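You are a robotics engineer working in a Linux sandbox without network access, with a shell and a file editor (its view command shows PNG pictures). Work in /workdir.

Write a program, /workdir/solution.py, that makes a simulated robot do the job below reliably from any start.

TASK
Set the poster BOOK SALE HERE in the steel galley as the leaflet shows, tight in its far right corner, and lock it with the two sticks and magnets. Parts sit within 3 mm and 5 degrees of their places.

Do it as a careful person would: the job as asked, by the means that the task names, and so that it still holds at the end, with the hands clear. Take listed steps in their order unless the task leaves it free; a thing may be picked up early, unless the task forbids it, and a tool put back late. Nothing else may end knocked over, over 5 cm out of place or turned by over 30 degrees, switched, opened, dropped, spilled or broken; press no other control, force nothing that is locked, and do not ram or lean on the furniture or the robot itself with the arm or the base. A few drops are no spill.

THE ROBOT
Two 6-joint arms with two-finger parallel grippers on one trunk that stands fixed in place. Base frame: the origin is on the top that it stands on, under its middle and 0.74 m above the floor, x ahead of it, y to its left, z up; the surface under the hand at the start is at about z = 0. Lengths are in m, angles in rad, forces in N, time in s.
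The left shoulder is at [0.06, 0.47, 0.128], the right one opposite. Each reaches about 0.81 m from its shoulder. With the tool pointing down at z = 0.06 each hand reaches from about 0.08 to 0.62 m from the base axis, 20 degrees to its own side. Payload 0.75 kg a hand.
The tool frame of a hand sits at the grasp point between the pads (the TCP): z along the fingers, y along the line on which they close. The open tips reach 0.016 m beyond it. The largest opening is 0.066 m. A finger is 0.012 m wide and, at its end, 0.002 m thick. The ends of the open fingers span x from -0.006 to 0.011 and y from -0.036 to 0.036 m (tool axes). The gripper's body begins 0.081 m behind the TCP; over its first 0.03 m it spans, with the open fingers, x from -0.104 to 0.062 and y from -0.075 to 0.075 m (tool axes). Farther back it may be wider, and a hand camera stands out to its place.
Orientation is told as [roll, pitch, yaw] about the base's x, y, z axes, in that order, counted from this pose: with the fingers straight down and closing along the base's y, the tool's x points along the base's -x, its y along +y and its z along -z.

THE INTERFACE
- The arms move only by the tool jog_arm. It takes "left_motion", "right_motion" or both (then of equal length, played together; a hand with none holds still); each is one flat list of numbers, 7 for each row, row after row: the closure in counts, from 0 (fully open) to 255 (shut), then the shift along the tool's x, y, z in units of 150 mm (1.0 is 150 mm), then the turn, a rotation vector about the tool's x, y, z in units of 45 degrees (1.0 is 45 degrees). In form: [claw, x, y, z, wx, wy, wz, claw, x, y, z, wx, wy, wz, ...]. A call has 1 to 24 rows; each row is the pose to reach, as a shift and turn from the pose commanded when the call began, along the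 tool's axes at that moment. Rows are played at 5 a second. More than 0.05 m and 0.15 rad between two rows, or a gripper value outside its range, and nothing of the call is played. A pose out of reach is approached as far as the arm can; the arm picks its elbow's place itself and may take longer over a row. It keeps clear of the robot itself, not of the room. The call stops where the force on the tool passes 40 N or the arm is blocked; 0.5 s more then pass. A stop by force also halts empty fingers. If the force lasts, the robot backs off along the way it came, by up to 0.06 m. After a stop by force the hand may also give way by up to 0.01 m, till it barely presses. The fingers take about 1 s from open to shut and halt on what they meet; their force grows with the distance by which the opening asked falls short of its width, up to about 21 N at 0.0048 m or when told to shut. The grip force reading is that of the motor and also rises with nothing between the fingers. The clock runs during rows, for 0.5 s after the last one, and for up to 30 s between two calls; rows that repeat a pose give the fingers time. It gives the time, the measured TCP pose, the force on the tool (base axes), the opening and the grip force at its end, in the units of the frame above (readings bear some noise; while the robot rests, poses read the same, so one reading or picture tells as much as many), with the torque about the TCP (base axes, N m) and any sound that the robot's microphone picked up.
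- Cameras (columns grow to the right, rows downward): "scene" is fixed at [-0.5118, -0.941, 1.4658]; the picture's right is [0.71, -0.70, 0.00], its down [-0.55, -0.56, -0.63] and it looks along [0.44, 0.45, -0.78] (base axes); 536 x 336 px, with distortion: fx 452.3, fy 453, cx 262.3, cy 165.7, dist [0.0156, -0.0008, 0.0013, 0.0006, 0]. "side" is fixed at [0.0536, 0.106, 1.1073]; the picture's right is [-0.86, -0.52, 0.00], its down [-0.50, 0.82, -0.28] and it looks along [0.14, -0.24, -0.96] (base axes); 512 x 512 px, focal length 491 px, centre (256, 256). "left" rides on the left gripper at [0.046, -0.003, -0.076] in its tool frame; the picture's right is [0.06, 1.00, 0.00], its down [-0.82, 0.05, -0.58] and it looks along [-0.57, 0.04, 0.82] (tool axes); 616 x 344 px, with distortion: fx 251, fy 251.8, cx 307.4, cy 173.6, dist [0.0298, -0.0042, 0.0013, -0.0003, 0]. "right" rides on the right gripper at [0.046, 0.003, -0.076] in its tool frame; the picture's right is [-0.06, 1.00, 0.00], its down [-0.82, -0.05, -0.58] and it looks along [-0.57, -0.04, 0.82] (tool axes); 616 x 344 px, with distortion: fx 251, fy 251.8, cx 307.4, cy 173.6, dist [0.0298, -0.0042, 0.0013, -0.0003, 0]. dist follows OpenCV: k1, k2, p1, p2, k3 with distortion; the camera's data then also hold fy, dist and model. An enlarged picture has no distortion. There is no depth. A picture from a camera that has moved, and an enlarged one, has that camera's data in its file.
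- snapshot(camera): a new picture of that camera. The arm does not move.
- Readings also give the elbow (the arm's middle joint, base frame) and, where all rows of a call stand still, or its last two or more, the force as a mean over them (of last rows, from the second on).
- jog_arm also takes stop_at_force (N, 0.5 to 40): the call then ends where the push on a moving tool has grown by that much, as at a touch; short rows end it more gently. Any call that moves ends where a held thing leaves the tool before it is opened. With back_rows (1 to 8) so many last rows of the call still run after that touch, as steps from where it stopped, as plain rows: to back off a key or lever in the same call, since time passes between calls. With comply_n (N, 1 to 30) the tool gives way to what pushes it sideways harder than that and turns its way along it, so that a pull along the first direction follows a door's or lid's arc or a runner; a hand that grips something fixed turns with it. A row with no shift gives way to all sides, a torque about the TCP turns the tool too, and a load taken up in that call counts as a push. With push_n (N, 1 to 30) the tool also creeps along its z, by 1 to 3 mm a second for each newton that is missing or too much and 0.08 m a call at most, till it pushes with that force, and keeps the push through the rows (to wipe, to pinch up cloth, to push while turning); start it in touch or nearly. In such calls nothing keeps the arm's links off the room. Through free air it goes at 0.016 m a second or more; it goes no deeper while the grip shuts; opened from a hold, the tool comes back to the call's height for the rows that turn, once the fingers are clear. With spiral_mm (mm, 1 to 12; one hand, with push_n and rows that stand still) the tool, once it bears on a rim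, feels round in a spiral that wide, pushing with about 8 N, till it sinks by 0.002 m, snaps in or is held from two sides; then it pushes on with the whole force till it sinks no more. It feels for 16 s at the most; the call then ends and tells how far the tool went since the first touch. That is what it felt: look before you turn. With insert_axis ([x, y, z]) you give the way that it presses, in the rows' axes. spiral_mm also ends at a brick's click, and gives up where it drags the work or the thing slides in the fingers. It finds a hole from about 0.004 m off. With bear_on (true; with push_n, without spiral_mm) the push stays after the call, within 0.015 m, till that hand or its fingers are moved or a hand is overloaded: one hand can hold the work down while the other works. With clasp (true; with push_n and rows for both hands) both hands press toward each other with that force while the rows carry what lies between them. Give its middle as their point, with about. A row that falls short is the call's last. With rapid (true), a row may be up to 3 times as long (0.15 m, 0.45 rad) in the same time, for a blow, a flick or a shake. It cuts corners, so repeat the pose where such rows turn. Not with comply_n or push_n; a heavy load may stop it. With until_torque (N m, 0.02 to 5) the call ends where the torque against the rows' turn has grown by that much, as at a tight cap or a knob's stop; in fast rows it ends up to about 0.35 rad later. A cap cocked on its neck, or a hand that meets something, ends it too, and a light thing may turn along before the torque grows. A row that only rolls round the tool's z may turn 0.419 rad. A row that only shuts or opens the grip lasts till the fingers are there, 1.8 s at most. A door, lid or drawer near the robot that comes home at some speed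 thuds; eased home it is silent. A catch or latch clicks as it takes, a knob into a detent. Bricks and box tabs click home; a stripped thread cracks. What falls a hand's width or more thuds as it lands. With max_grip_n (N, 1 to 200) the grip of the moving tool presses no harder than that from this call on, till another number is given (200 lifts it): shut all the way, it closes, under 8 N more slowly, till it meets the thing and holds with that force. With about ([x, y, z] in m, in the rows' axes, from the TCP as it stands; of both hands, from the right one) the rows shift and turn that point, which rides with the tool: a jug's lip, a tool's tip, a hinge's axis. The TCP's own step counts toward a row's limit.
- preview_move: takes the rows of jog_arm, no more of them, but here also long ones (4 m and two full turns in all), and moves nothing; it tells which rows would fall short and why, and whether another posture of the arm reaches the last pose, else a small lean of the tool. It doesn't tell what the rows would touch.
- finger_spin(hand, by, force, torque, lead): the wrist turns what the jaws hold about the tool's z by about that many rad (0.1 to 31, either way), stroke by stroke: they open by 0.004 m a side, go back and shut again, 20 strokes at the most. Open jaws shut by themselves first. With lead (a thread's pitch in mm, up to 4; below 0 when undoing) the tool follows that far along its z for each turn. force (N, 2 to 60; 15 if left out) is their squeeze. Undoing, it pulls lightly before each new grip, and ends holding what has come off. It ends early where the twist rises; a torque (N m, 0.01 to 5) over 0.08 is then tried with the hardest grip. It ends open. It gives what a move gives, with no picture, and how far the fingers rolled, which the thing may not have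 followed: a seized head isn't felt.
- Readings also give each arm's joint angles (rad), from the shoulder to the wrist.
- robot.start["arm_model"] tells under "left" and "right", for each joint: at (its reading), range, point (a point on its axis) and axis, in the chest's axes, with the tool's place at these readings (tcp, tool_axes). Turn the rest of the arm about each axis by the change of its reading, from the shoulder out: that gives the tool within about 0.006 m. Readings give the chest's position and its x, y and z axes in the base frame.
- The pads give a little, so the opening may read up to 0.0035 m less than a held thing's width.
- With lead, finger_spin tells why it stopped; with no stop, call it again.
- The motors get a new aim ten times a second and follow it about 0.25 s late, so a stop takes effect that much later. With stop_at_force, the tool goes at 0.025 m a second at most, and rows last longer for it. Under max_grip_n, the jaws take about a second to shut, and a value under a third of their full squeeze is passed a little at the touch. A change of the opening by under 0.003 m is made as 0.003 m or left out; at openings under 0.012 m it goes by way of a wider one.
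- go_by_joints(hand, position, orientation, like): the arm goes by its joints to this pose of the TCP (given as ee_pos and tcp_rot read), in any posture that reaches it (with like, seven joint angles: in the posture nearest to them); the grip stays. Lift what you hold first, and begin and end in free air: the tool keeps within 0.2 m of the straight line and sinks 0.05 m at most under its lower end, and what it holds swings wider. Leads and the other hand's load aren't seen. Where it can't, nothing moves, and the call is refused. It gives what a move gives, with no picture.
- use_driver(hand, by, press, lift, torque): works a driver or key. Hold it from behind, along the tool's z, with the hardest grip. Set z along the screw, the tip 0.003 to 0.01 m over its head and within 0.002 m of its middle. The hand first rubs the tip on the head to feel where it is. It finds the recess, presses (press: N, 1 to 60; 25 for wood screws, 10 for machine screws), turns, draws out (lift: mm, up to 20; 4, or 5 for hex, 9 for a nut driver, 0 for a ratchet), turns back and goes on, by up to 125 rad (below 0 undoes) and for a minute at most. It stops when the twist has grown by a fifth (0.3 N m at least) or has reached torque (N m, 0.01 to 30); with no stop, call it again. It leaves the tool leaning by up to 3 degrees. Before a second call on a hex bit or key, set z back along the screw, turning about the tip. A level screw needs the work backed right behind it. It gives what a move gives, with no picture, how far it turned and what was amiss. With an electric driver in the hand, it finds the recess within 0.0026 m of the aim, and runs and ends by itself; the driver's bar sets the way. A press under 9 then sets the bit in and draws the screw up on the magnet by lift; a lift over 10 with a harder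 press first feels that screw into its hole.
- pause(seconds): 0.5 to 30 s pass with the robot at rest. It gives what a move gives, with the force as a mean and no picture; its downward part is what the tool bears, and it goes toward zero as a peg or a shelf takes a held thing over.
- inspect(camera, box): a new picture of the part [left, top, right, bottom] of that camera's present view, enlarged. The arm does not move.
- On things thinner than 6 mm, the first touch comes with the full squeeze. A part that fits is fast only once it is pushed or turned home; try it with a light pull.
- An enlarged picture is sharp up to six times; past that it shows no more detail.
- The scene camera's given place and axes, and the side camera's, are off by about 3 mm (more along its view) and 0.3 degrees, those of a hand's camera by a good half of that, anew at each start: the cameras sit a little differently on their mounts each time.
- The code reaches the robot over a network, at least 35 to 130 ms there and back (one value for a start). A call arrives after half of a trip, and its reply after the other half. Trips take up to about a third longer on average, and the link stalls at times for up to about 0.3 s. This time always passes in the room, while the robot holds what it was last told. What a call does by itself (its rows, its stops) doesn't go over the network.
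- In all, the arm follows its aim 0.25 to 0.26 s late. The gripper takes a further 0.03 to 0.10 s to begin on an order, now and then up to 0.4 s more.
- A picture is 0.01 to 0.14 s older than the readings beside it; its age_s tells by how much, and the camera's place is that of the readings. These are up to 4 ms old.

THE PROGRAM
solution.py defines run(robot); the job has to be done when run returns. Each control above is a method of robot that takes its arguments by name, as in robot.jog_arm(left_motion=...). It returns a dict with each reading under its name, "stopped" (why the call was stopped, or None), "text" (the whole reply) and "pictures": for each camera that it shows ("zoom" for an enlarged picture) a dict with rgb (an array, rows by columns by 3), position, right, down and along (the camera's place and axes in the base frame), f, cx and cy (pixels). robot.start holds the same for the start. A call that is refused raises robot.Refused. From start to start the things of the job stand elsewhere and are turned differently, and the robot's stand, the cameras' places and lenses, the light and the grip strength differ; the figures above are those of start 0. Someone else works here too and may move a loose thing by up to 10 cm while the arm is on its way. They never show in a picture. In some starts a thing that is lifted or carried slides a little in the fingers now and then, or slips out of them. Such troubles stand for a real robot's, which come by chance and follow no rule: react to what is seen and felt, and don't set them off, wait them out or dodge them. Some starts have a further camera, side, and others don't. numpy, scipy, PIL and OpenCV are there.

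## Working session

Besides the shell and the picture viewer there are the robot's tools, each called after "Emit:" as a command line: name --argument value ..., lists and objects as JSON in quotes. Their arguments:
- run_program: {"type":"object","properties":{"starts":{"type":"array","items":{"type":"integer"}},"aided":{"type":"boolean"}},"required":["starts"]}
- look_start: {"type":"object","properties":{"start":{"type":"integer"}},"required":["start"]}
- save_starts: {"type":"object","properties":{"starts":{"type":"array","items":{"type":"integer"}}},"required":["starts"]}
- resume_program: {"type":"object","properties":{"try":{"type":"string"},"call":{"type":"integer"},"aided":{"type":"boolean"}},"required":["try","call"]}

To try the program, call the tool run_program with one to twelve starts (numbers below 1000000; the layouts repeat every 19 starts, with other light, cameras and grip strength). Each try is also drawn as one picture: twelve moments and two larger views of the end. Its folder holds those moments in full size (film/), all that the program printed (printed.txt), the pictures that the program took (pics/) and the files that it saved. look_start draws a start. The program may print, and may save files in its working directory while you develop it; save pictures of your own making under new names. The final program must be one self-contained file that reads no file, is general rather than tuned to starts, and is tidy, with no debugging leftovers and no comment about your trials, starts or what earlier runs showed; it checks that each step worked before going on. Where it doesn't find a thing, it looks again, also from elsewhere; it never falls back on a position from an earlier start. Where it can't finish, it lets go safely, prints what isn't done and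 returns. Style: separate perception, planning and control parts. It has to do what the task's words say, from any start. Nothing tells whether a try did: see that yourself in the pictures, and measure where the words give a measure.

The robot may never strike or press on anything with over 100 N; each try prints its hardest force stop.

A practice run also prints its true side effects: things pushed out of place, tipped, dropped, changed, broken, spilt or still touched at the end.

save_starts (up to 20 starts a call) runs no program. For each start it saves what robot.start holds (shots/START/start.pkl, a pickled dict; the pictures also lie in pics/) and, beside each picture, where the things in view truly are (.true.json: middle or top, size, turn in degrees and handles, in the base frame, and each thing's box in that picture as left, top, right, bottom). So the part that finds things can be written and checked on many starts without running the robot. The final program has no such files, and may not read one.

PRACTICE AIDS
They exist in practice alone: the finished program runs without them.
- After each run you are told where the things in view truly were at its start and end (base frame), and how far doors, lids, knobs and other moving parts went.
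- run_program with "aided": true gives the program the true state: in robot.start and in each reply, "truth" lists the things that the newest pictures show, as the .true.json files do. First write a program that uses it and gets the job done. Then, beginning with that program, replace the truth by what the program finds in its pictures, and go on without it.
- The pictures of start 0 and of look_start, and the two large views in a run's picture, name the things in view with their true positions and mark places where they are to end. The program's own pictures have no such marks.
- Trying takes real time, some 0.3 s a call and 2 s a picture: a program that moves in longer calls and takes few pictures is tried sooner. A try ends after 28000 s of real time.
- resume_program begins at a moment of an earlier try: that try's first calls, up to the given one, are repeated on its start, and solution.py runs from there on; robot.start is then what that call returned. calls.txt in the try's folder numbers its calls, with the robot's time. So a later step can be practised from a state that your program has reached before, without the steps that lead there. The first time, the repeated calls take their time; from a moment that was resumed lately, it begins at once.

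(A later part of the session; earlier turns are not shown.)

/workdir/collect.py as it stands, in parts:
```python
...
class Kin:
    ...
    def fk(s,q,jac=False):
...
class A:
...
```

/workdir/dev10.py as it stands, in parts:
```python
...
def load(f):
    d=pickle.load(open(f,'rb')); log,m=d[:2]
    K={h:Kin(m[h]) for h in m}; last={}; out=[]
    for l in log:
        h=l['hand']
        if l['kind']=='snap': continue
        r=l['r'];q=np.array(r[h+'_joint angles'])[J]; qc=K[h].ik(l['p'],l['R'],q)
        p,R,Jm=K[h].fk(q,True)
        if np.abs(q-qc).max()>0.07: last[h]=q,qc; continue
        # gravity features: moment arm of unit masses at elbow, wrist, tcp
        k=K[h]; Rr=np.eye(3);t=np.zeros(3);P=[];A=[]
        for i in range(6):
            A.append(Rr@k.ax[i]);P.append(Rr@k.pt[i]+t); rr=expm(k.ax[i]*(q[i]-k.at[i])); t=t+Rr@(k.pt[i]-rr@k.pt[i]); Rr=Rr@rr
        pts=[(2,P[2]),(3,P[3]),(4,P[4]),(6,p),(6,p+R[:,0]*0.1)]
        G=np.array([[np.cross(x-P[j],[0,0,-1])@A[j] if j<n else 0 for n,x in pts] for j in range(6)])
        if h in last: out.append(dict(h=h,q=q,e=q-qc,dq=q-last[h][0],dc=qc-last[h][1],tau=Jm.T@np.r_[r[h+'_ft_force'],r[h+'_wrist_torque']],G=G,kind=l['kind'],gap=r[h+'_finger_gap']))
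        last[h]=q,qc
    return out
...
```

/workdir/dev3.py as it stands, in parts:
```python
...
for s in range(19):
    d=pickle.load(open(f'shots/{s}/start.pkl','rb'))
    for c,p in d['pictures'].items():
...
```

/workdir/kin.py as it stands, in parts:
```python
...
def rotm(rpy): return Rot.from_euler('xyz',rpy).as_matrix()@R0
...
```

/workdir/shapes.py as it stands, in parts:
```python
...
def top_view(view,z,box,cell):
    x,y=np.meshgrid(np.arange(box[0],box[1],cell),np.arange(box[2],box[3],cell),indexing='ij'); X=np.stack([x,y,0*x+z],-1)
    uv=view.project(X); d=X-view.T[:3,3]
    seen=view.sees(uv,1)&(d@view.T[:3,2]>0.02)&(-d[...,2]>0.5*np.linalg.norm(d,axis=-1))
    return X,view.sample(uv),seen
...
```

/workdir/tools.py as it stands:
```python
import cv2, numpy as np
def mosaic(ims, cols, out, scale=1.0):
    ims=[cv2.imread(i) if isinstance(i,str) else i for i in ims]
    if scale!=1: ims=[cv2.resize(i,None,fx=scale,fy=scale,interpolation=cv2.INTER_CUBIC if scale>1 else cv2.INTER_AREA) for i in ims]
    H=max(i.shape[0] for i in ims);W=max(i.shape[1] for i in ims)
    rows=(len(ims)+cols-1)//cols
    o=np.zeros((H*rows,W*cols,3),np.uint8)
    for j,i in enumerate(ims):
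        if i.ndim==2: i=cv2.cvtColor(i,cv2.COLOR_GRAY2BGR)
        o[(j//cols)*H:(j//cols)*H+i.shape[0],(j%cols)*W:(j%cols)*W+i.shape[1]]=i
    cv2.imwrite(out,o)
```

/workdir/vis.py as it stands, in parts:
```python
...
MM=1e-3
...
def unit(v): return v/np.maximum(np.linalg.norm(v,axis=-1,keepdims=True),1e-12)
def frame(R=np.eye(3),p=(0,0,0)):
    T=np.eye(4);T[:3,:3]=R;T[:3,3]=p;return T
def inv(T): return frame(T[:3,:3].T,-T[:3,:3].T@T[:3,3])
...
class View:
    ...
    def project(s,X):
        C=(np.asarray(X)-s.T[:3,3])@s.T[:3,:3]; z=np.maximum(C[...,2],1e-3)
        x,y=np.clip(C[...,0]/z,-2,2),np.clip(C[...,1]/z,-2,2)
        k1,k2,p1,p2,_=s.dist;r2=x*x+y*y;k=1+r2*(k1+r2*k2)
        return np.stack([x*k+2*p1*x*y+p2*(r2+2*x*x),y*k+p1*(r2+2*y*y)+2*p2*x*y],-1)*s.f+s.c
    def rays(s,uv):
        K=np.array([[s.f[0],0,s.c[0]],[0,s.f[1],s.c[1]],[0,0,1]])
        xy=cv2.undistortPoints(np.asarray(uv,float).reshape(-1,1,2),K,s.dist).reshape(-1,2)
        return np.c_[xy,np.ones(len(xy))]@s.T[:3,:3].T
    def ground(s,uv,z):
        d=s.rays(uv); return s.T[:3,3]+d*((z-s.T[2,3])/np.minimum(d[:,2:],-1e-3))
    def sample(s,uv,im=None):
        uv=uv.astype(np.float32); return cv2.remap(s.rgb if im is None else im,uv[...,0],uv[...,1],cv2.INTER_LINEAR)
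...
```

```bash
cd /workdir && sed -i "s/tau=Jm.T@np.r_\[r\[h+'_ft_force'\],r\[h+'_wrist_torque'\]\]/tau=Jm.T@np.r_[r[h+'_ft_force'],np.array(r[h+'_wrist_torque'])+np.cross(P[4]-p,r[h+'_ft_force'])]/" dev10.py && python dev10.py
```

```text
runs/004_start1/log.pkl right 49
   0 kp 272 [-0.66  0.    0.    0.  ] res 2.1796542383094852 sd 2.4721836817569796 tau sd 0.3174022333117652
   1 kp 131 [-112.48  266.45  334.73 -189.74] res 2.5197254907917324 sd 14.02372920780633 tau sd 1.750259287967037
   2 kp 192 [ -78.25    0.   -116.64  411.68] res 3.5097452027052727 sd 8.487871993162589 tau sd 1.4437230460607986
   3 kp -256398 [ 1.5  0.   0.  -0. ] res 0.005087515554867806 sd 0.005088501918509225 tau sd 0.02512352096714655
   4 kp 75 [  -0.93    0.      0.   -139.15] res 1.7106375613868219 sd 3.9502869098837934 tau sd 0.26363825682170716
   5 kp 17 [-2.72  0.    0.    0.01] res 1.633705075527227 sd 2.3477717847242814 tau sd 0.029428665994340374
runs/007_start10/log.pkl right 52
   0 kp 135 [-0.24  0.    0.    0.  ] res 4.791343168912901 sd 5.167222044090456 tau sd 0.26035688260729684
   1 kp 115 [-19.92 -50.17  95.19   2.88] res 4.3146929952930115 sd 18.518117051471688 tau sd 1.9143624990191974
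   2 kp 209 [-60.85   0.   234.18 -11.8 ] res 6.183454608111735 sd 9.410698685711585 tau sd 1.3539135390430852
   3 kp 34 [ 0.72  0.    0.11 35.25] res 2.629270821001761 sd 3.594946426651358 tau sd 0.07136985632501945
   4 kp 61 [  3.4    0.     0.   -64.71] res 5.730535765714686 sd 7.571081989375841 tau sd 0.28683375228446534
   5 kp 18 [-0.76  0.    0.   -3.18] res 5.066977053292786 sd 5.452870762101738 tau sd 0.03675414147393294
runs/007_start10/log.pkl left 52
   0 kp 131 [-0.66  0.    0.    0.  ] res 5.935926271443948 sd 6.3610482166690785 tau sd 0.3002833290584597
   1 kp 115 [ 31.01 129.32 -94.89  12.15] res 4.543337071482092 sd 18.627476785539724 tau sd 2.0362983069437273
   2 kp 185 [-36.7    0.   109.15  42.7 ] res 6.276865614902759 sd 10.70071135789876 tau sd 1.4604159854012555
   3 kp 49 [-1.35  0.   -0.06 82.21] res 2.857180315223545 sd 3.779232169252427 tau sd 0.073556961419609
   4 kp 69 [  0.63   0.     0.   -46.29] res 4.118521838970947 sd 5.975441569084269 tau sd 0.3034648940390436
   5 kp 16 [-0.47  0.    0.    0.97] res 6.320379230791342 sd 6.805331109299694 tau sd 0.03997297991658928
runs/007_start14/log.pkl right 52
   0 kp 152 [0.34 0.   0.   0.  ] res 3.660956587317918 sd 4.14848507445806 tau sd 0.29619891437852924
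   1 kp 115 [ 14.61  62.43 -68.83  47.12] res 3.0811034757356484 sd 19.21858927871558 tau sd 2.0704012338874356
   2 kp 195 [  47.33    0.   -170.08   27.58] res 4.415886670457904 sd 9.174139103754598 tau sd 1.5549560324947136
   3 kp 44 [ 0.93  0.    0.07 22.87] res 2.2681398939966324 sd 3.0302776257270385 tau sd 0.07826203955774816
   4 kp 69 [-0.36  0.    0.   35.96] res 3.2631827894232903 sd 5.705247513569909 tau sd 0.29774300109955626
   5 kp 23 [ 0.21  0.    0.   -0.04] res 3.9778897594836824 sd 4.406733942987044 tau sd 0.04370010642999332
runs/007_start14/log.pkl left 52
   0 kp 143 [-0.49  0.    0.    0.  ] res 3.0448533890998575 sd 3.7925512097293 tau sd 0.32420767791755395
   1 kp 113 [  21.66   91.48 -107.24   61.06] res 2.291455657214014 sd 16.94001186968913 tau sd 1.771474502203086
   2 kp 187 [  1.95   0.    24.26 -11.99] res 3.6359198377376627 sd 9.033402494883639 tau sd 1.5524400677685932
   3 kp 34 [ 0.65  0.   -0.06 52.45] res 2.411140115056732 sd 3.6709494765131243 tau sd 0.0802866237347287
   4 kp 73 [0.24 0.   0.   4.6 ] res 3.739321580180547 sd 4.822086005391968 tau sd 0.22109069841295853
   5 kp 20 [-0.82  0.    0.    2.87] res 4.425391560353105 sd 4.950118527707261 tau sd 0.045296356856767556
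```

```bash
cd /workdir && cat > dev11.py <<'E'
from dev10 import *
F=['runs/004_start1/log.pkl','runs/007_start10/log.pkl','runs/007_start14/log.pkl']+[f'runs/005_start{s}/log.pkl' for s in range(6)]
D=[]
for f in F:
    for d in load(f): d['f']=f; D.append(d)
for j in range(6):
    E=[d for d in D if d['kind']=='jog' and abs(d['dq'][j])>0.006 and np.abs(d['dq']).max()<0.5]
    y=np.array([d['e'][j] for d in E]); s=np.array([np.sign(d['dq'][j]) for d in E]); G=np.array([d['G'][j] for d in E])
    for name,w in (('a',[0.3,0,1,0.3,0]),('b',[0.5,0.3,1,0.5,0]),('c',[0.6,0,1,0.3,0.1])):
        g=G@w; A=np.c_[g,s,s*np.abs(g)]; x=np.linalg.solve(A.T@A+1e-6*np.eye(3),A.T@y); r=y-A@x
        print(j,len(E),name,x*1e3,'res',r.std()*1e3,'+',r[s>0].std()*1e3,'-',r[s<0].std()*1e3,'g',g.min(),g.max())
    if j in(1,2):
        for f in F[:3]:
          for h in('left','right'):
            k=np.array([d['f']==f and d['h']==h for d in E])
            if k.sum()>10: print('    ',f,h,r[k&(s>0)].mean()*1e3,r[k&(s<0)].mean()*1e3)
E
python dev11.py
```

```text
0 198 a [ 0.   -3.19  0.  ] res 3.289152911832146 + 3.6340494300055317 - 2.701083901497367 g 0.0 0.0
0 198 b [ 0.   -3.19  0.  ] res 3.289152911832146 + 3.6340494300055317 - 2.701083901497367 g 0.0 0.0
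0 198 c [ 0.   -3.19  0.  ] res 3.289152911832146 + 3.6340494300055317 - 2.701083901497367 g 0.0 0.0
1 186 a [ 34.77  -7.04 -19.51] res 4.011639463703751 + 4.393585556776216 - 3.412268017223102 g 0.1377752006485295 0.8051337270107725
1 186 b [ 25.53  -8.01 -13.24] res 3.9631952176622565 + 4.344898495438659 - 3.363847728526304 g 0.1483214901359412 1.1126714271872227
1 186 c [ 30.66  -8.76 -14.94] res 3.9591519948741025 + 4.338558686692732 - 3.363854631159305 g 0.09648350705663201 0.9338696754299519
     runs/007_start10/log.pkl left -2.680515314859991 -0.5608953672512307
     runs/007_start10/log.pkl right 0.4080313547571665 1.152338505993982
     runs/007_start14/log.pkl left 0.9736485548785818 -0.7739159711534244
     runs/007_start14/log.pkl right -0.9198642413315345 2.069966580005785
2 222 a [ 16.35   0.21 -22.49] res 5.897796950214173 + 5.150321742513546 - 6.495783806420647 g 0.34915920714292453 0.4173225491102526
2 222 b [ 12.48  -0.62 -15.48] res 5.893215617944756 + 5.148109142097036 - 6.4894652540383895 g 0.4544106420259634 0.5556280867232728
2 222 c [ 15.48  -1.31 -17.48] res 5.894997190452747 + 5.145189013864265 - 6.494611886692637 g 0.36451158877041073 0.44964141411370306
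     runs/004_start1/log.pkl right -0.6545561630178789 -0.3428123132320101
     runs/007_start10/log.pkl left 1.3213027044093073 3.291974943108371
     runs/007_start10/log.pkl right -1.0922252292987984 -1.9009349736735934
     runs/007_start14/log.pkl left -0.09659340148752797 0.427852810060561
     runs/007_start14/log.pkl right 1.0035640491581004 1.327811985895316
3 158 a [198.99  -2.79 -21.4 ] res 2.3908940537191614 + 2.5372256921393634 - 2.2830524058907686 g -0.001785985780856811 0.01809200564906589
3 158 b [119.4   -2.79 -12.87] res 2.390842693979969 + 2.537303276834269 - 2.2829004271038205 g -0.0029642408712103373 0.030138340262526202
3 158 c [192.68  -2.72 -10.33] res 2.48530110395059 + 2.5272893761915602 - 2.455209093745951 g -0.007367978666121007 0.019647526237769258
4 214 a [-11.61  -4.27 -56.91] res 3.9954774573398284 + 3.7398486227306575 - 4.198860466770592 g -0.006600632341674462 0.025891812666853194
4 214 b [ -6.97  -4.27 -34.15] res 3.9954772285518954 + 3.7398449736742676 - 4.198862808094539 g -0.01100105390279077 0.04315302111142199
4 214 c [-33.67  -4.84  18.14] res 4.005720389402852 + 3.7754577950727097 - 4.190170251781322 g -0.01857474371698634 0.0280211026910135
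5 198 a [ 54.84  -3.98 -52.29] res 4.225706426772389 + 3.8633931171743816 - 4.6629102887451435 g -7.997352337079678e-06 9.644753588534734e-06
5 198 b [ 91.27  -3.98 -87.08] res 4.225696753529246 + 3.863393957334897 - 4.662889050691258 g -1.3328920561799464e-05 1.6074589314224558e-05
5 198 c [-235.43   -4.25 1100.35] res 4.222389882590686 + 3.875310626981647 - 4.642930888429092 g -0.0006861368647163554 0.0009607515441115513
```

```bash
cd /workdir && cat > dev12.py <<'E'
from dev10 import *
m=pickle.load(open('shots/1/start.pkl','rb'))['arm_model']; K={h:Kin(m[h]) for h in m}
kp=np.array([140,115,190,40,70,19.])
for f in ['runs/007_start10/log.pkl','runs/007_start14/log.pkl']:
  out=[]
  for d in load(f):
    if d['kind']!='jog' or np.abs(d['dq']).max()>0.1: continue
    g=d['G']@[0.3,0,1,0.3,0]
    aim=d['e']-d['tau']/kp-g*[0,34.8e-3,16.3e-3,0.1,0,0]
    p,R,Jm=K[d['h']].fk(d['q'],True)
    out.append(np.r_[aim,Jm@aim,d['dc']]*1e3)
  out=np.array(out); print(out.std(0)); print(np.corrcoef(out.T)[:6,[0,1,2,3,4,5,12,13,14,15,16,17]])
print(out[:30])
E
python dev12.py
```

```text
[ 4.83  4.16  6.51  2.93  5.25  5.07  1.54  1.1   1.71  5.09  3.14  4.4  31.39 61.6  61.54 45.29 44.82 46.63]
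[[ 1.   -0.21  0.03 -0.16  0.07  0.63 -0.37 -0.12 -0.11  0.04 -0.09  0.08]
 [-0.21  1.   -0.71  0.03  0.54 -0.12  0.04 -0.06  0.03  0.11 -0.04 -0.12]
 [ 0.03 -0.71  1.   -0.16 -0.86  0.01  0.02  0.15 -0.09 -0.05  0.17  0.03]
 [-0.16  0.03 -0.16  1.    0.11 -0.13  0.06  0.03 -0.02 -0.37  0.04  0.03]
 [ 0.07  0.54 -0.86  0.11  1.    0.16  0.06 -0.16  0.08  0.09 -0.19 -0.13]
 [ 0.63 -0.12  0.01 -0.13  0.16  1.    0.08 -0.15  0.14  0.09 -0.05 -0.4 ]]
[ 3.12  2.98  3.9   2.39  3.31  3.96  0.99  0.74  1.75  5.73  2.8   4.23 31.39 61.6  61.54 45.29 44.82 46.63]
[[ 1.    0.11  0.12 -0.31  0.01  0.35 -0.45 -0.18 -0.24 -0.08 -0.25  0.1 ]
 [ 0.11  1.   -0.36 -0.07  0.32 -0.01 -0.19 -0.22  0.04  0.03 -0.05  0.1 ]
 [ 0.12 -0.36  1.    0.14 -0.74 -0.16  0.1   0.37 -0.11 -0.14  0.28 -0.01]
 [-0.31 -0.07  0.14  1.   -0.25 -0.36  0.2   0.26 -0.03 -0.4   0.13 -0.15]
 [ 0.01  0.32 -0.74 -0.25  1.    0.09 -0.21 -0.35 -0.11  0.07 -0.25  0.05]
 [ 0.35 -0.01 -0.16 -0.36  0.09  1.    0.04 -0.23  0.1   0.29 -0.11 -0.37]]
[[  0.42  -9.82   7.34   1.89  -7.35   0.18  -0.66  -0.37   1.31   9.92  -1.2   -0.32   0.     0.    -0.     0.     0.     0.  ]
 [  1.65  -5.35   3.22  -0.59   0.96  -2.97  -0.71  -0.81   1.09   0.98  -0.32   4.8   -0.    -0.     0.     0.    -0.    -0.  ]
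 [  3.11  -4.89   5.58   2.39  -4.01   0.77  -1.68  -0.35   0.19   3.82   0.99   1.4    0.     0.    -0.     0.     0.     0.  ]
 [  1.93  -4.81   4.52  -1.41  -0.16  -1.17  -0.72  -1.06   0.58   0.07  -1.09   3.76   0.    -0.     0.    -0.    -0.     0.  ]
 [  1.88  -6.78   2.98  -4.14   0.24   1.88  -0.05  -0.68   1.63   2.33  -4.88   1.99  -0.     0.    -0.     0.     0.    -0.  ]
 [ -2.67  -5.14   6.19   3.83  -4.07  -2.68  -0.17  -1.07   0.12   3.92   2.92  -1.68  -0.     0.     0.     0.    -0.    -0.  ]
 [  2.14  -2.46   0.5    0.85   0.31  -2.21  -0.86   0.18   0.71   1.82   0.62   3.89  -0.     0.    -0.    -0.     0.    -0.  ]
 [ -1.88  -3.61   0.84   3.19   0.11  -1.24  -0.03   0.15   0.99  -3.4    2.12   2.19   0.     0.    -0.     0.    -0.     0.  ]
 [ -0.25  -5.28   0.77   0.24  -0.03  -1.21   0.04  -0.     1.58  -4.4   -0.92  -0.83   0.     0.    -0.    -0.     0.     0.  ]
 [  3.9   -8.28   2.34   0.39  -2.72   3.41  -1.26  -0.6    2.13  -8.37  -2.81  -0.49   0.     0.    -0.    -0.     0.     0.  ]
 [  0.59  -6.12   4.08   0.8   -2.45   1.47  -0.51   0.45   1.02  -4.5   -0.87   1.12  -0.    -0.     0.    -0.    -0.     0.  ]
 [ -1.21  -2.49  -0.02   2.86   4.41   2.73  -0.34   0.68   0.97   1.11   2.35   5.44   0.     0.    -0.     0.     0.    -0.  ]
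 [ -2.69  -3.9   -1.6    4.2    0.63   2.84   0.27  -0.51   1.66  -5.73   1.54   7.49  -0.     0.    -0.     0.     0.    -0.  ]
 [ -0.57  -3.31  -1.52   5.49   0.78   4.4   -0.66  -0.73   1.44  -5.26   2.58   7.52   0.    -0.     0.    -0.     0.     0.  ]
 [ -1.27  -4.49  -5.76   1.6    2.23  -1.91   1.04   0.73   2.26   5.33  -6.14   0.1   20.    40.    40.   -30.   -30.   -30.  ]
 [  9.52  -2.79  -2.41  -2.     3.1    6.25  -0.57   0.88   1.12  -0.7   -2.57   3.71 -40.   -80.   -80.    60.    60.    60.  ]
 [  5.48  -2.72  -1.91  -2.62   2.97   6.74  -0.3    0.2    0.96  -1.44  -2.45  -0.7   -0.    -0.     0.    -0.    -0.     0.  ]
 [  4.52  -0.84   0.32   0.83  -4.28   7.08   0.28   1.11  -0.01   2.94  -4.07  -2.69  40.    80.    80.   -60.   -60.   -60.  ]
 [  3.74  -5.27   0.09   0.41  -4.14  -0.77   0.45   0.93   0.6    5.06  -7.86   4.27   0.    -0.    -0.    60.    60.    60.  ]
 [  7.11  -3.13   1.58   1.87   0.56   5.31  -1.16   1.08  -0.     2.48   0.04   1.45 -40.   -80.   -80.   -60.   -60.   -60.  ]
 [ -0.52  -7.61   2.95  -0.49  -3.61   2.13  -0.04  -0.29   1.08   3.57  -7.41  -2.58  20.    40.   -40.    30.    30.   -30.  ]
 [  7.05   0.16   1.4   -0.08   1.11  -1.22  -1.34   1.21  -0.43  -1.33   2.34   8.28 -40.   -80.    80.   -60.   -60.    60.  ]
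 [ -2.15  -4.68   6.02   2.13  -4.98  -4.06  -0.75  -0.49  -0.55   3.76  -2.03   1.14   0.    80.    -0.     0.    60.     0.  ]
 [ -2.85  -2.72  -2.01   0.24   3.07   0.64   0.3   -0.63   1.27   1.06  -1.28  -3.48  40.   -80.   -80.    60.   -60.   -60.  ]
 [ -2.01  -3.61  -5.52   3.5    1.89  -7.21   0.96   0.7    2.6    6.18  -5.06   4.19   0.     0.    -0.    -0.     0.    60.  ]
 [  1.9   -2.61   2.55   4.04  -3.8    0.76  -0.58   1.07  -0.13   5.03  -1.74  -0.43 -40.    80.    80.   -60.    60.   -60.  ]
 [ -0.36  -2.43  -2.62  -1.91   1.08   1.97   0.68  -0.2    1.66   0.34  -4.36  -1.79 -20.   -40.   -40.   -30.   -30.   -30.  ]
 [ -7.31  -3.91   0.8    2.18  -2.96  -3.95   1.4   -1.54   1.05   5.1   -4.21  -4.33  40.    80.    80.    60.    60.    60.  ]
 [ -2.39  -2.21  -0.84  -1.33   1.69  -4.49   0.41  -1.01   1.01  -0.42  -1.9    2.54 -40.   -80.   -80.     0.    -0.    -0.  ]
 [ -1.06  -7.81   0.55   3.07  -1.36   0.04   0.11   0.31   2.51   6.72  -6.08  -2.27  40.    80.    80.   -60.   -60.   -60.  ]]
```

```bash
cd /workdir
cat > dev13.py <<'E'
from shapes import *
from tools import *
import pickle
log,m,zs=pickle.load(open('runs/007_start10/log.pkl','rb'))
ims=[l['r']['pictures'][l['hand']]['rgb'][:,:,::-1] for l in log if l['kind']=='snap']
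z=[p['rgb'][:,:,::-1] for l,p in zs]
print([i.shape for i in z])
mosaic([ims[0],ims[2],ims[5],ims[6],z[2],z[3]],2,'tmp/a.png'); mosaic(z[:2],2,'tmp/b.png')
E
python dev13.py
```

```text
[(512, 512, 3), (512, 512, 3), (346, 616, 3), (346, 616, 3), (346, 616, 3), (346, 616, 3)]
```

View /workdir/tmp/a.png

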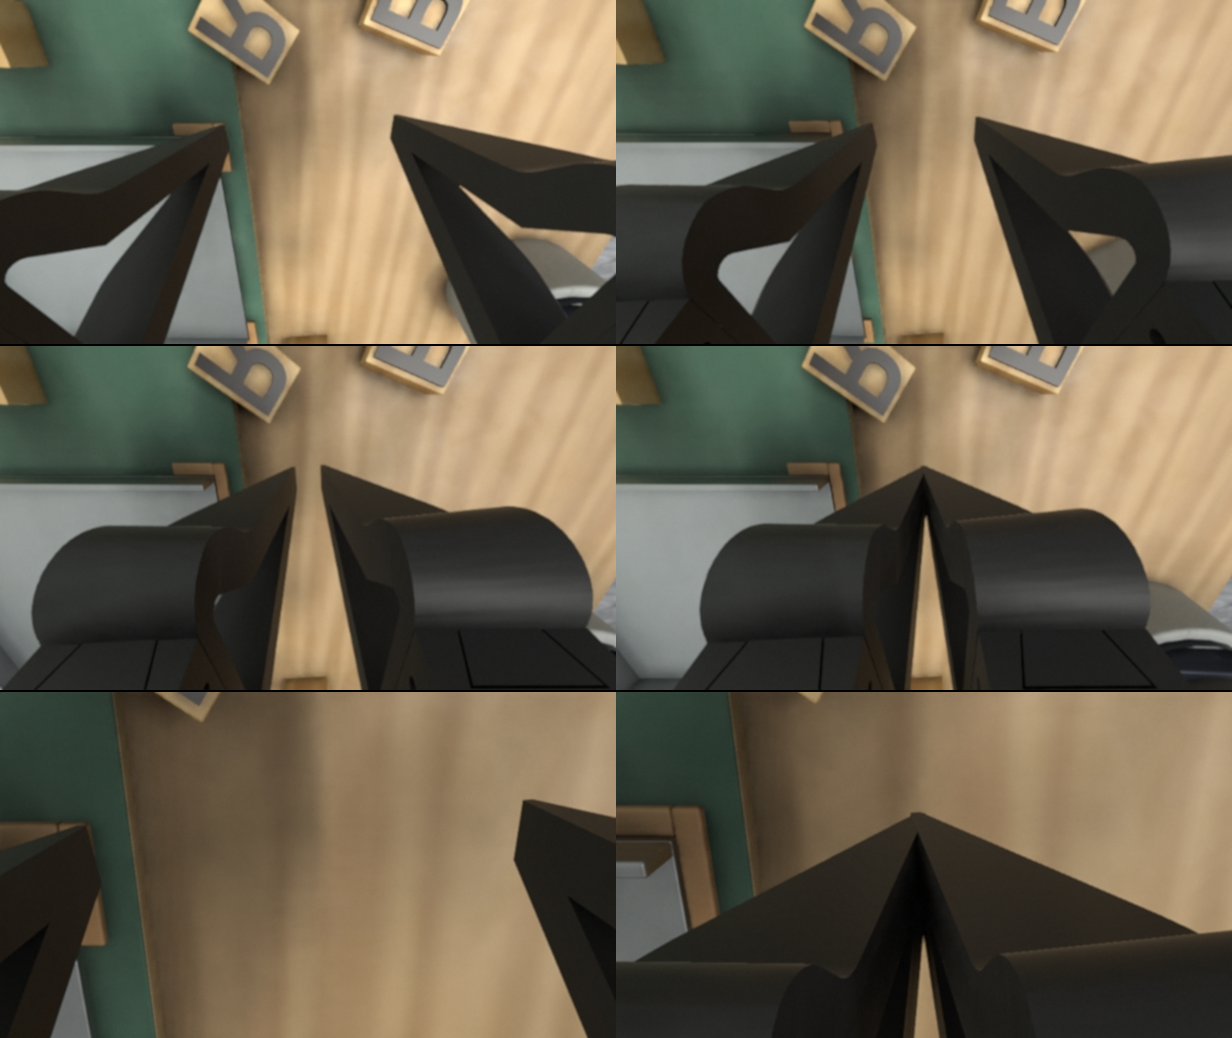

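View /workdir/tmp/b.png

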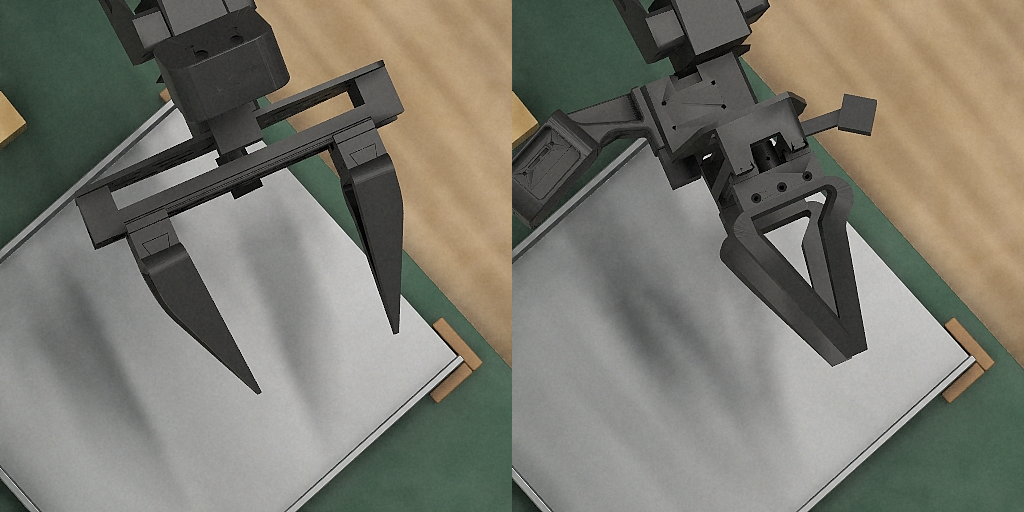

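```bash
cd /workdir && cat > dev14.py <<'E'
from shapes import *
from tools import *
import pickle
ims=[]
for s in (0,1,3):
    log,m,fx=pickle.load(open(f'runs/005_start{s}/log.pkl','rb'))
    for c,p in fx:
        if 'dist' in p or (c=='side' and p['f']<600): ims.append(p['rgb'][:,:,::-1]); print(s,c,np.round(p['position'],2))
mosaic([ims[0],ims[2],ims[4],ims[1],ims[3],ims[5]],3,'tmp/a.png')
E
python dev14.py
```

```text
0 scene [-0.51 -0.94  1.47]
0 side [0.05 0.11 1.11]
1 scene [-0.28 -0.66  0.78]
3 scene [0.07 0.59 0.88]
3 side [ 0.01 -0.24  1.06]Traceback (most recent call last):
  File "/workdir/dev14.py", line 9, in <module>
    mosaic([ims[0],ims[2],ims[4],ims[1],ims[3],ims[5]],3,'tmp/a.png')
                                               ~~~^^^
IndexError: list index out of range
```

View /workdir/tmp/a.png

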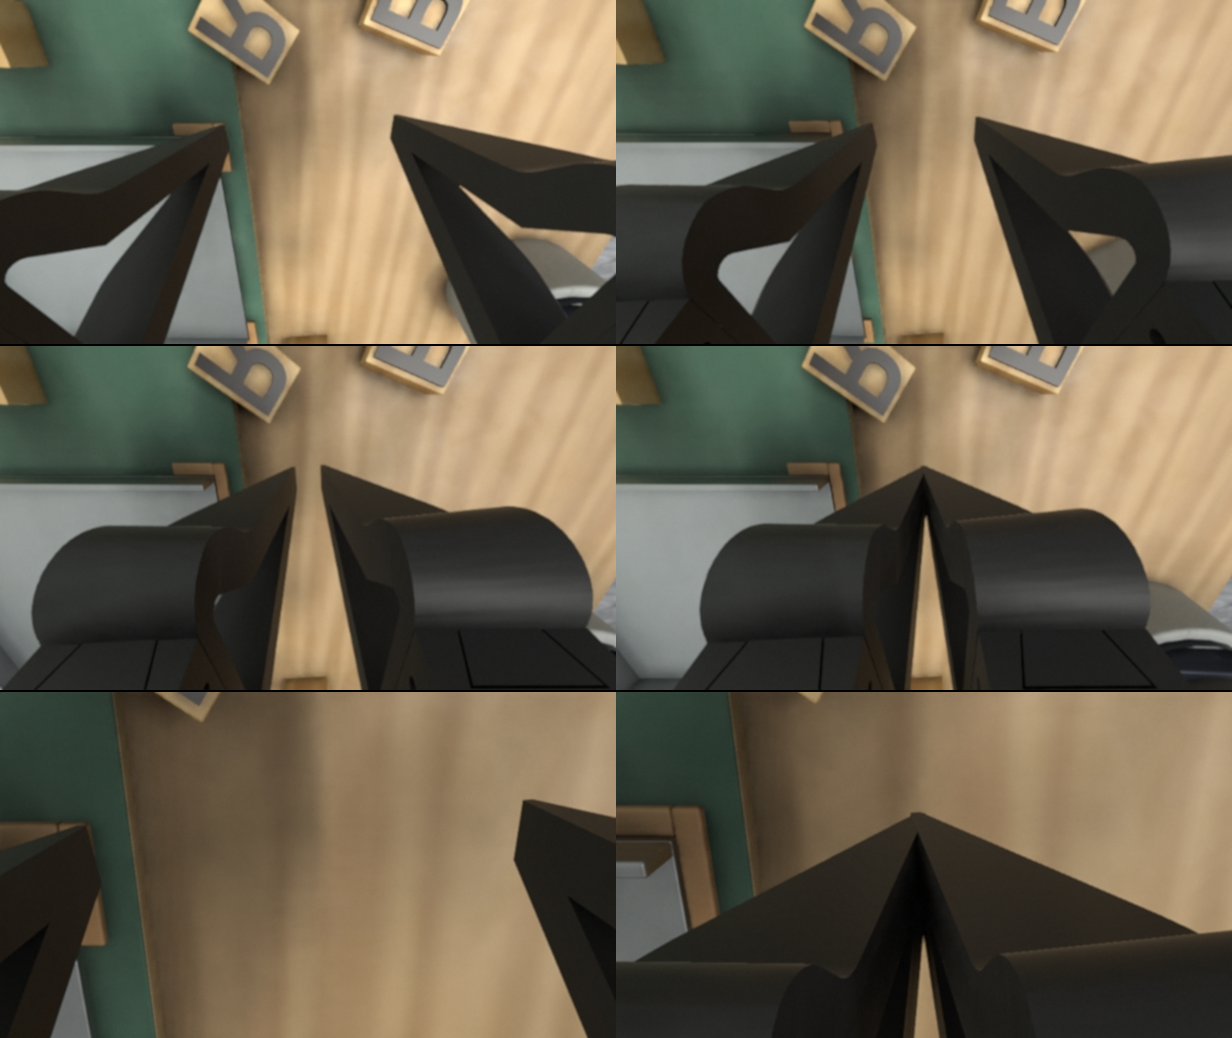

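```bash
cd /workdir && sed -i 's/mosaic(.*/mosaic([ims[0],ims[2],ims[3],ims[1],ims[4]],3,"tmp\/a.png")/' dev14.py && python dev14.py
```

```text
0 scene [-0.51 -0.94  1.47]
0 side [0.05 0.11 1.11]
1 scene [-0.28 -0.66  0.78]
3 scene [0.07 0.59 0.88]
3 side [ 0.01 -0.24  1.06]
```

View /workdir/tmp/a.png

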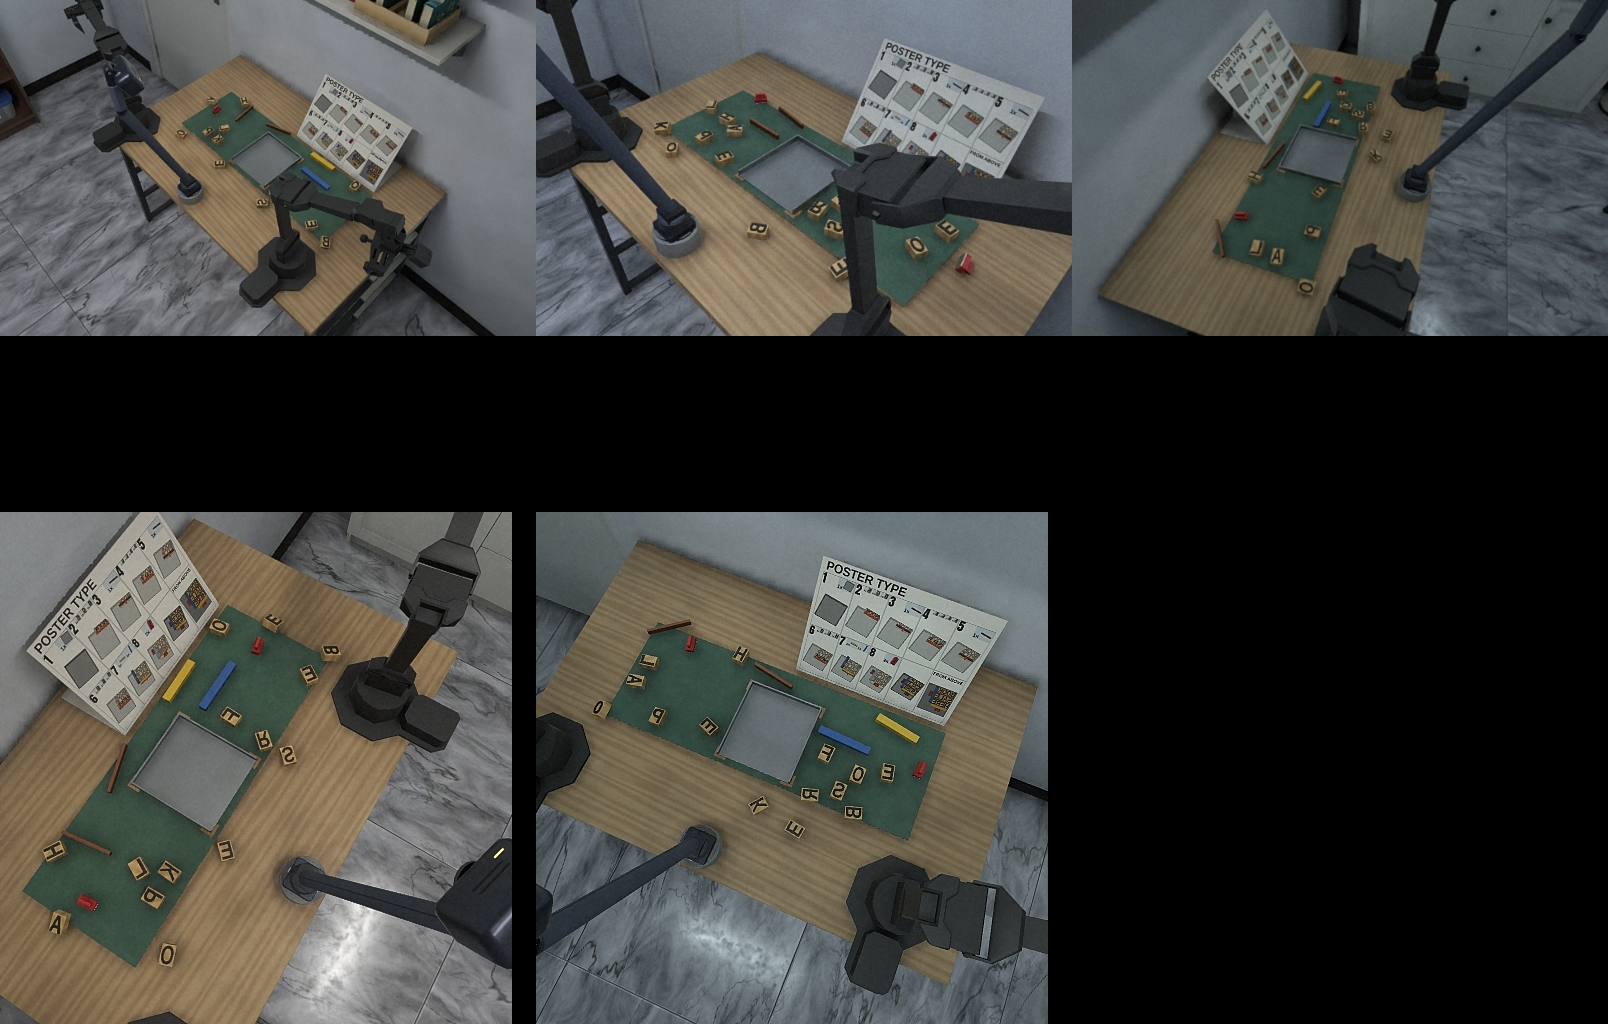

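```bash
cd /workdir && cat > dev15.py <<'E'
from shapes import *
from tools import *
import pickle
np.set_printoptions(suppress=True,precision=3)
def views(s):
    log,m,fx=pickle.load(open(f'runs/005_start{s}/log.pkl','rb')); d={}
    for c,p in fx: d.setdefault(c,View(p))
    return d
def tri(v,a,b):
    d1=v['scene'].rays([a])[0];d2=v['side'].rays([b])[0];o1=v['scene'].T[:3,3];o2=v['side'].T[:3,3]
    t=np.linalg.lstsq(np.c_[d1,-d2],o2-o1,rcond=None)[0]; return (o1+t[0]*d1+o2+t[1]*d2)/2
v=views(0)
for a,b in(((327,73),(27,137)),((298,141),(124,223)),((376,191),(218,92))): print(tri(v,a,b))
print('mast',v['side'].ground([(301,368),(281,362),(320,378)],0.02)); print('base',v['side'].ground([(332,182),(342,156),(372,146),(360,222),(338,208)],0.02))
v=views(3)
for a,b in(((136,82),(287,44)),((195,10),(472,106)),((235,66),(407,212)),((192,142),(261,156))): print(tri(v,a,b))
# top views of all layouts with grid
ims=[]
for s in range(19):
    st=pickle.load(open(f'shots/{s}/start.pkl','rb')); v=View(st['pictures']['side'])
    X,P,seen=top_view(v,0.005,(0.35,0.7,-0.6,0.6),0.0025); im=np.ascontiguousarray(np.clip(P*1.4,0,255).astype(np.uint8)[::-1,::-1,::-1])
    for x in(0.51,0.54): cv2.line(im,(0,int((0.7-x)/0.0025)),(480,int((0.7-x)/0.0025)),(0,0,255),1)
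    cv2.putText(im,str(s),(2,14),0,0.5,(0,255,255)); ims.append(im)
mosaic(ims,3,'tmp/a.png')
E
python dev15.py
```

```text
[ 0.695 -0.085  0.252]
[ 0.553 -0.085 -0.049]
[ 0.542 -0.507 -0.008]
mast [[ 0.002  0.001  0.02 ]
 [ 0.046  0.012  0.02 ]
 [-0.043 -0.002  0.02 ]]
base [[ 0.155 -0.419  0.02 ]
 [ 0.167 -0.492  0.02 ]
 [ 0.117 -0.554  0.02 ]
 [ 0.049 -0.363  0.02 ]
 [ 0.11  -0.367  0.02 ]]
[ 0.682 -0.024  0.251]
[ 0.679 -0.444  0.264]
[ 0.518 -0.433  0.05 ]
[ 0.535 -0.028  0.009]
```

View /workdir/tmp/a.png

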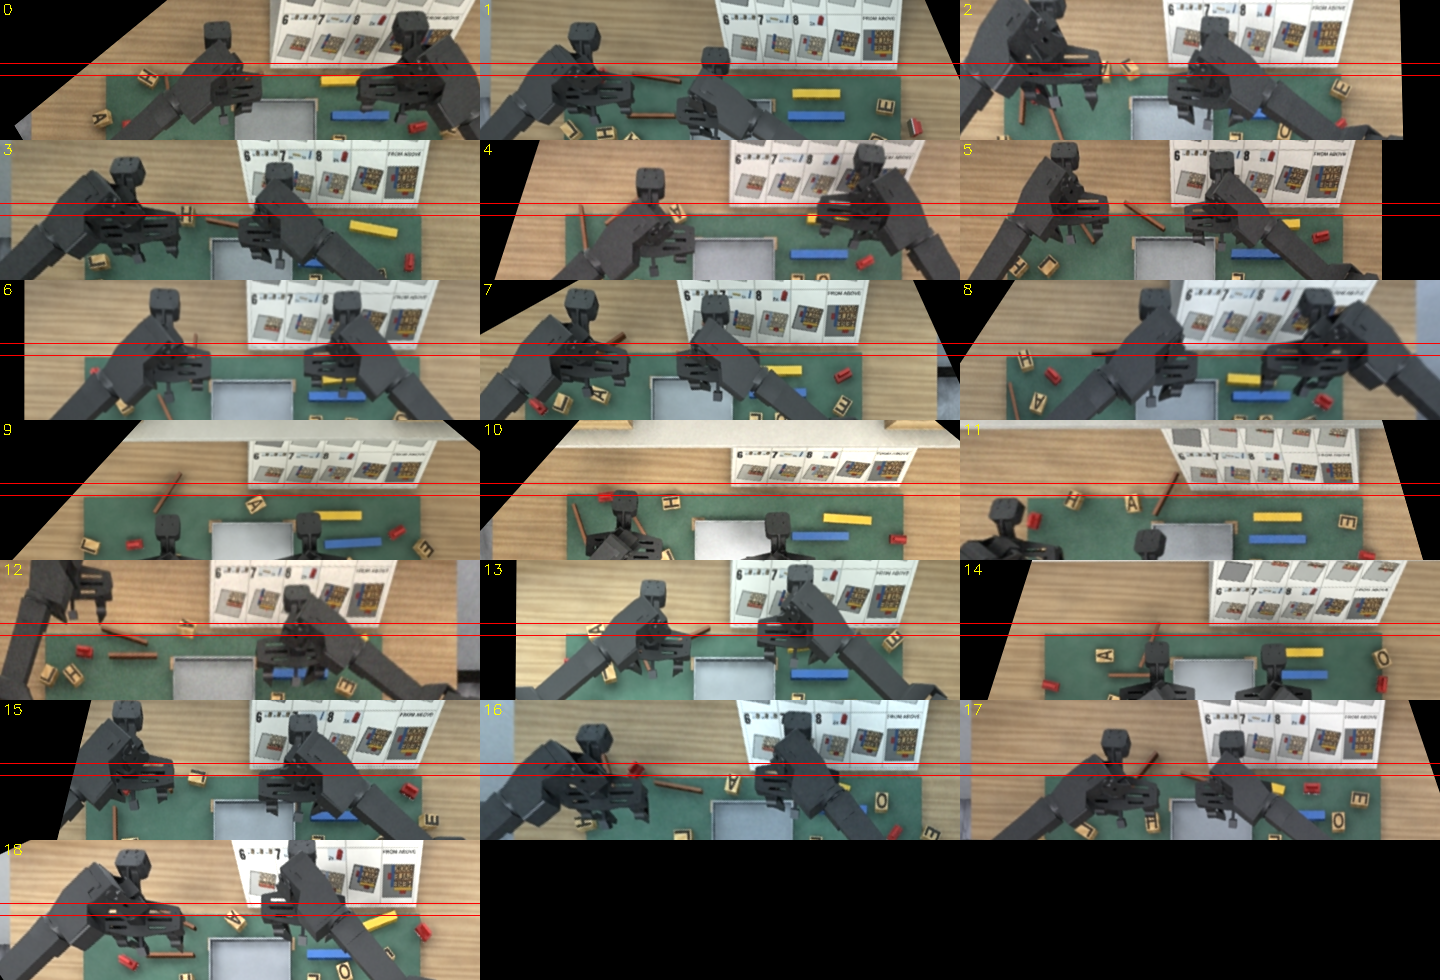

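```bash
cd /workdir
cat > dev16.py <<'E'
from shapes import *
from kin import rotm
from tools import *
from scipy.optimize import least_squares
import pickle
np.set_printoptions(linewidth=200,suppress=True,precision=2)
def lines(P):
    xo,yo,sx,sy,xi,xm,tx,ty=P
    out=[]
    for t in np.arange(2,26,2.): out.append(((xo+sx*t,yo+sy*t,16-t),(sx,sy,-1),0))
    for x in np.arange(-2.5,5.1,1.): out.append(((x,xi,16),(1,0,0),1))
    for t in np.arange(2,30,2.): out.append(((xm-tx*t,xi+ty*t,16-t),(-tx,ty,-1),1))
    return np.array([o[0] for o in out])*MM,np.array([o[1] for o in out],float),np.array([o[2] for o in out])
def pts(P,gap):
    X,D,k=lines(P); X=X+[0,gap/2,0]; return np.vstack([X,X*[1,-1,1]]),np.vstack([D,D*[1,-1,1]]),np.r_[k,k],np.r_[np.ones(len(k)),-np.ones(len(k))]
P0=np.array([6.5,1.5,.24,.44,0,-4,.37,.087])
data=[]
def add(pic,tool,gap,key):
    v=View(pic); v.T=inv(tool)@v.T
    X,D,k,sg=pts(P0,gap); uv=v.project(X); t=unit(v.project(X+1e-4*D)-uv); n=np.c_[-t[:,1],t[:,0]]
    out=np.where(k[:,None]==0,[0,-1],np.c_[-sg,0*sg]); n*=np.sign((n*out).sum(1))[:,None]
    ts=np.arange(-14,14.1,.25); L=v.sample(uv[:,None]+ts[None,:,None]*n[:,None]).sum(2)
    G=L[:,4:]-L[:,:-4]; Gr=G/(L[:,4:]+L[:,:-4]+30); i=Gr.argmax(1)
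    d=[]
    for g,j in zip(G,i):
        a=max(j-8,0); w=np.maximum(g[a:j+9],0)**2; d.append((w*ts[2:-2][a:j+9]).sum()/max(w.sum(),1e-9))
    data.append((key,v,gap,uv+np.array(d)[:,None]*n,n,Gr.max(1)>0.1))
for s in range(19):
    st=pickle.load(open(f'shots/{s}/start.pkl','rb'))
    for h in('left','right'): add(st['pictures'][h],frame(rotm(st[h+'_tcp_rot']),st[h+'_ee_pos']),st[h+'_finger_gap'],(s,h))
def solve(P,item):
    key,v,gap,m,n,ok=item; X=pts(P,gap)[0]; x=np.zeros(3)
    uv=v.project(X); Jm=np.stack([((v.project(X-1e-5*a)-uv)*n).sum(1)/1e-5 for a in np.eye(3)],1); r=((m-uv)*n).sum(1); w=ok*1.
    for it in range(8):
        x=np.linalg.solve((Jm.T*w)@Jm+np.eye(3)*1e3,Jm.T@(w*r)); e=r-Jm@x; w=ok/(1+(e/0.5)**2)
    return x,e*ok
R=[solve(P0,d) for d in data]; x=np.array([r[0] for r in R])*1e3; e=np.array([r[1] for r in R])
print(x.mean(0),x.std(0)); print(np.median(e,0)); print(np.median(np.abs(e-np.median(e,0)),0)); print(x[:12].T)
print(data[0][1].T,data[1][1].T,data[2][1].T)
E
python dev16.py
```

```text
[-2.2   0.04  2.15] [1.82 1.33 1.66]
[ 0.5   0.29  0.22  0.   -0.07 -0.26 -0.47 -0.67 -0.97 -1.2  -1.4  -1.7   0.47  1.56  1.8   1.91  1.97  2.02  1.9   1.93  0.3   0.19  0.11  0.03 -0.05 -0.05 -0.18 -0.3  -0.39 -0.45 -0.58 -0.7  -0.82
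 -0.95  0.31  0.46  0.35  0.09  0.   -0.21 -0.41 -0.72 -0.85 -1.07 -1.37 -1.43  0.01  1.18  1.86  2.1   2.13  2.14  2.09  2.08  0.27  0.25  0.09  0.    0.   -0.07 -0.16 -0.29 -0.35 -0.48 -0.66 -0.72
 -0.87 -0.97]
[0.3  0.29 0.21 0.1  0.18 0.26 0.35 0.3  0.37 0.42 0.45 0.48 1.14 0.45 0.25 0.29 0.43 0.45 0.52 0.53 0.15 0.15 0.11 0.11 0.1  0.11 0.16 0.14 0.17 0.14 0.15 0.15 0.12 0.17 0.31 0.44 0.35 0.22 0.19
 0.25 0.34 0.41 0.44 0.49 0.48 0.78 0.34 0.55 0.36 0.41 0.39 0.46 0.4  0.35 0.16 0.11 0.13 0.09 0.09 0.11 0.13 0.12 0.13 0.18 0.16 0.15 0.22 0.23]
[[-0.79 -5.69 -4.73 -4.65 -4.72 -1.49 -3.26 -1.42 -2.12 -5.13 -3.77 -0.51]
 [ 0.64 -0.7  -1.31 -0.93 -2.08  0.23 -0.05 -0.2  -1.33 -1.69 -0.63 -2.9 ]
 [ 1.22  3.08  4.72  3.11  2.99  0.01  1.96  1.22  4.27  5.69  3.35  2.66]]
[[ 0.06 -0.82 -0.57  0.05]
 [ 1.    0.05  0.04 -0.  ]
 [-0.   -0.58  0.82 -0.08]
 [ 0.    0.    0.    1.  ]] [[-0.06 -0.82 -0.57  0.05]
 [ 1.   -0.05 -0.04  0.  ]
 [ 0.   -0.58  0.82 -0.08]
 [ 0.    0.    0.    1.  ]] [[ 0.06 -0.82 -0.57  0.05]
 [ 1.    0.05  0.04 -0.  ]
 [-0.   -0.57  0.82 -0.08]
 [ 0.    0.    0.    1.  ]]
```

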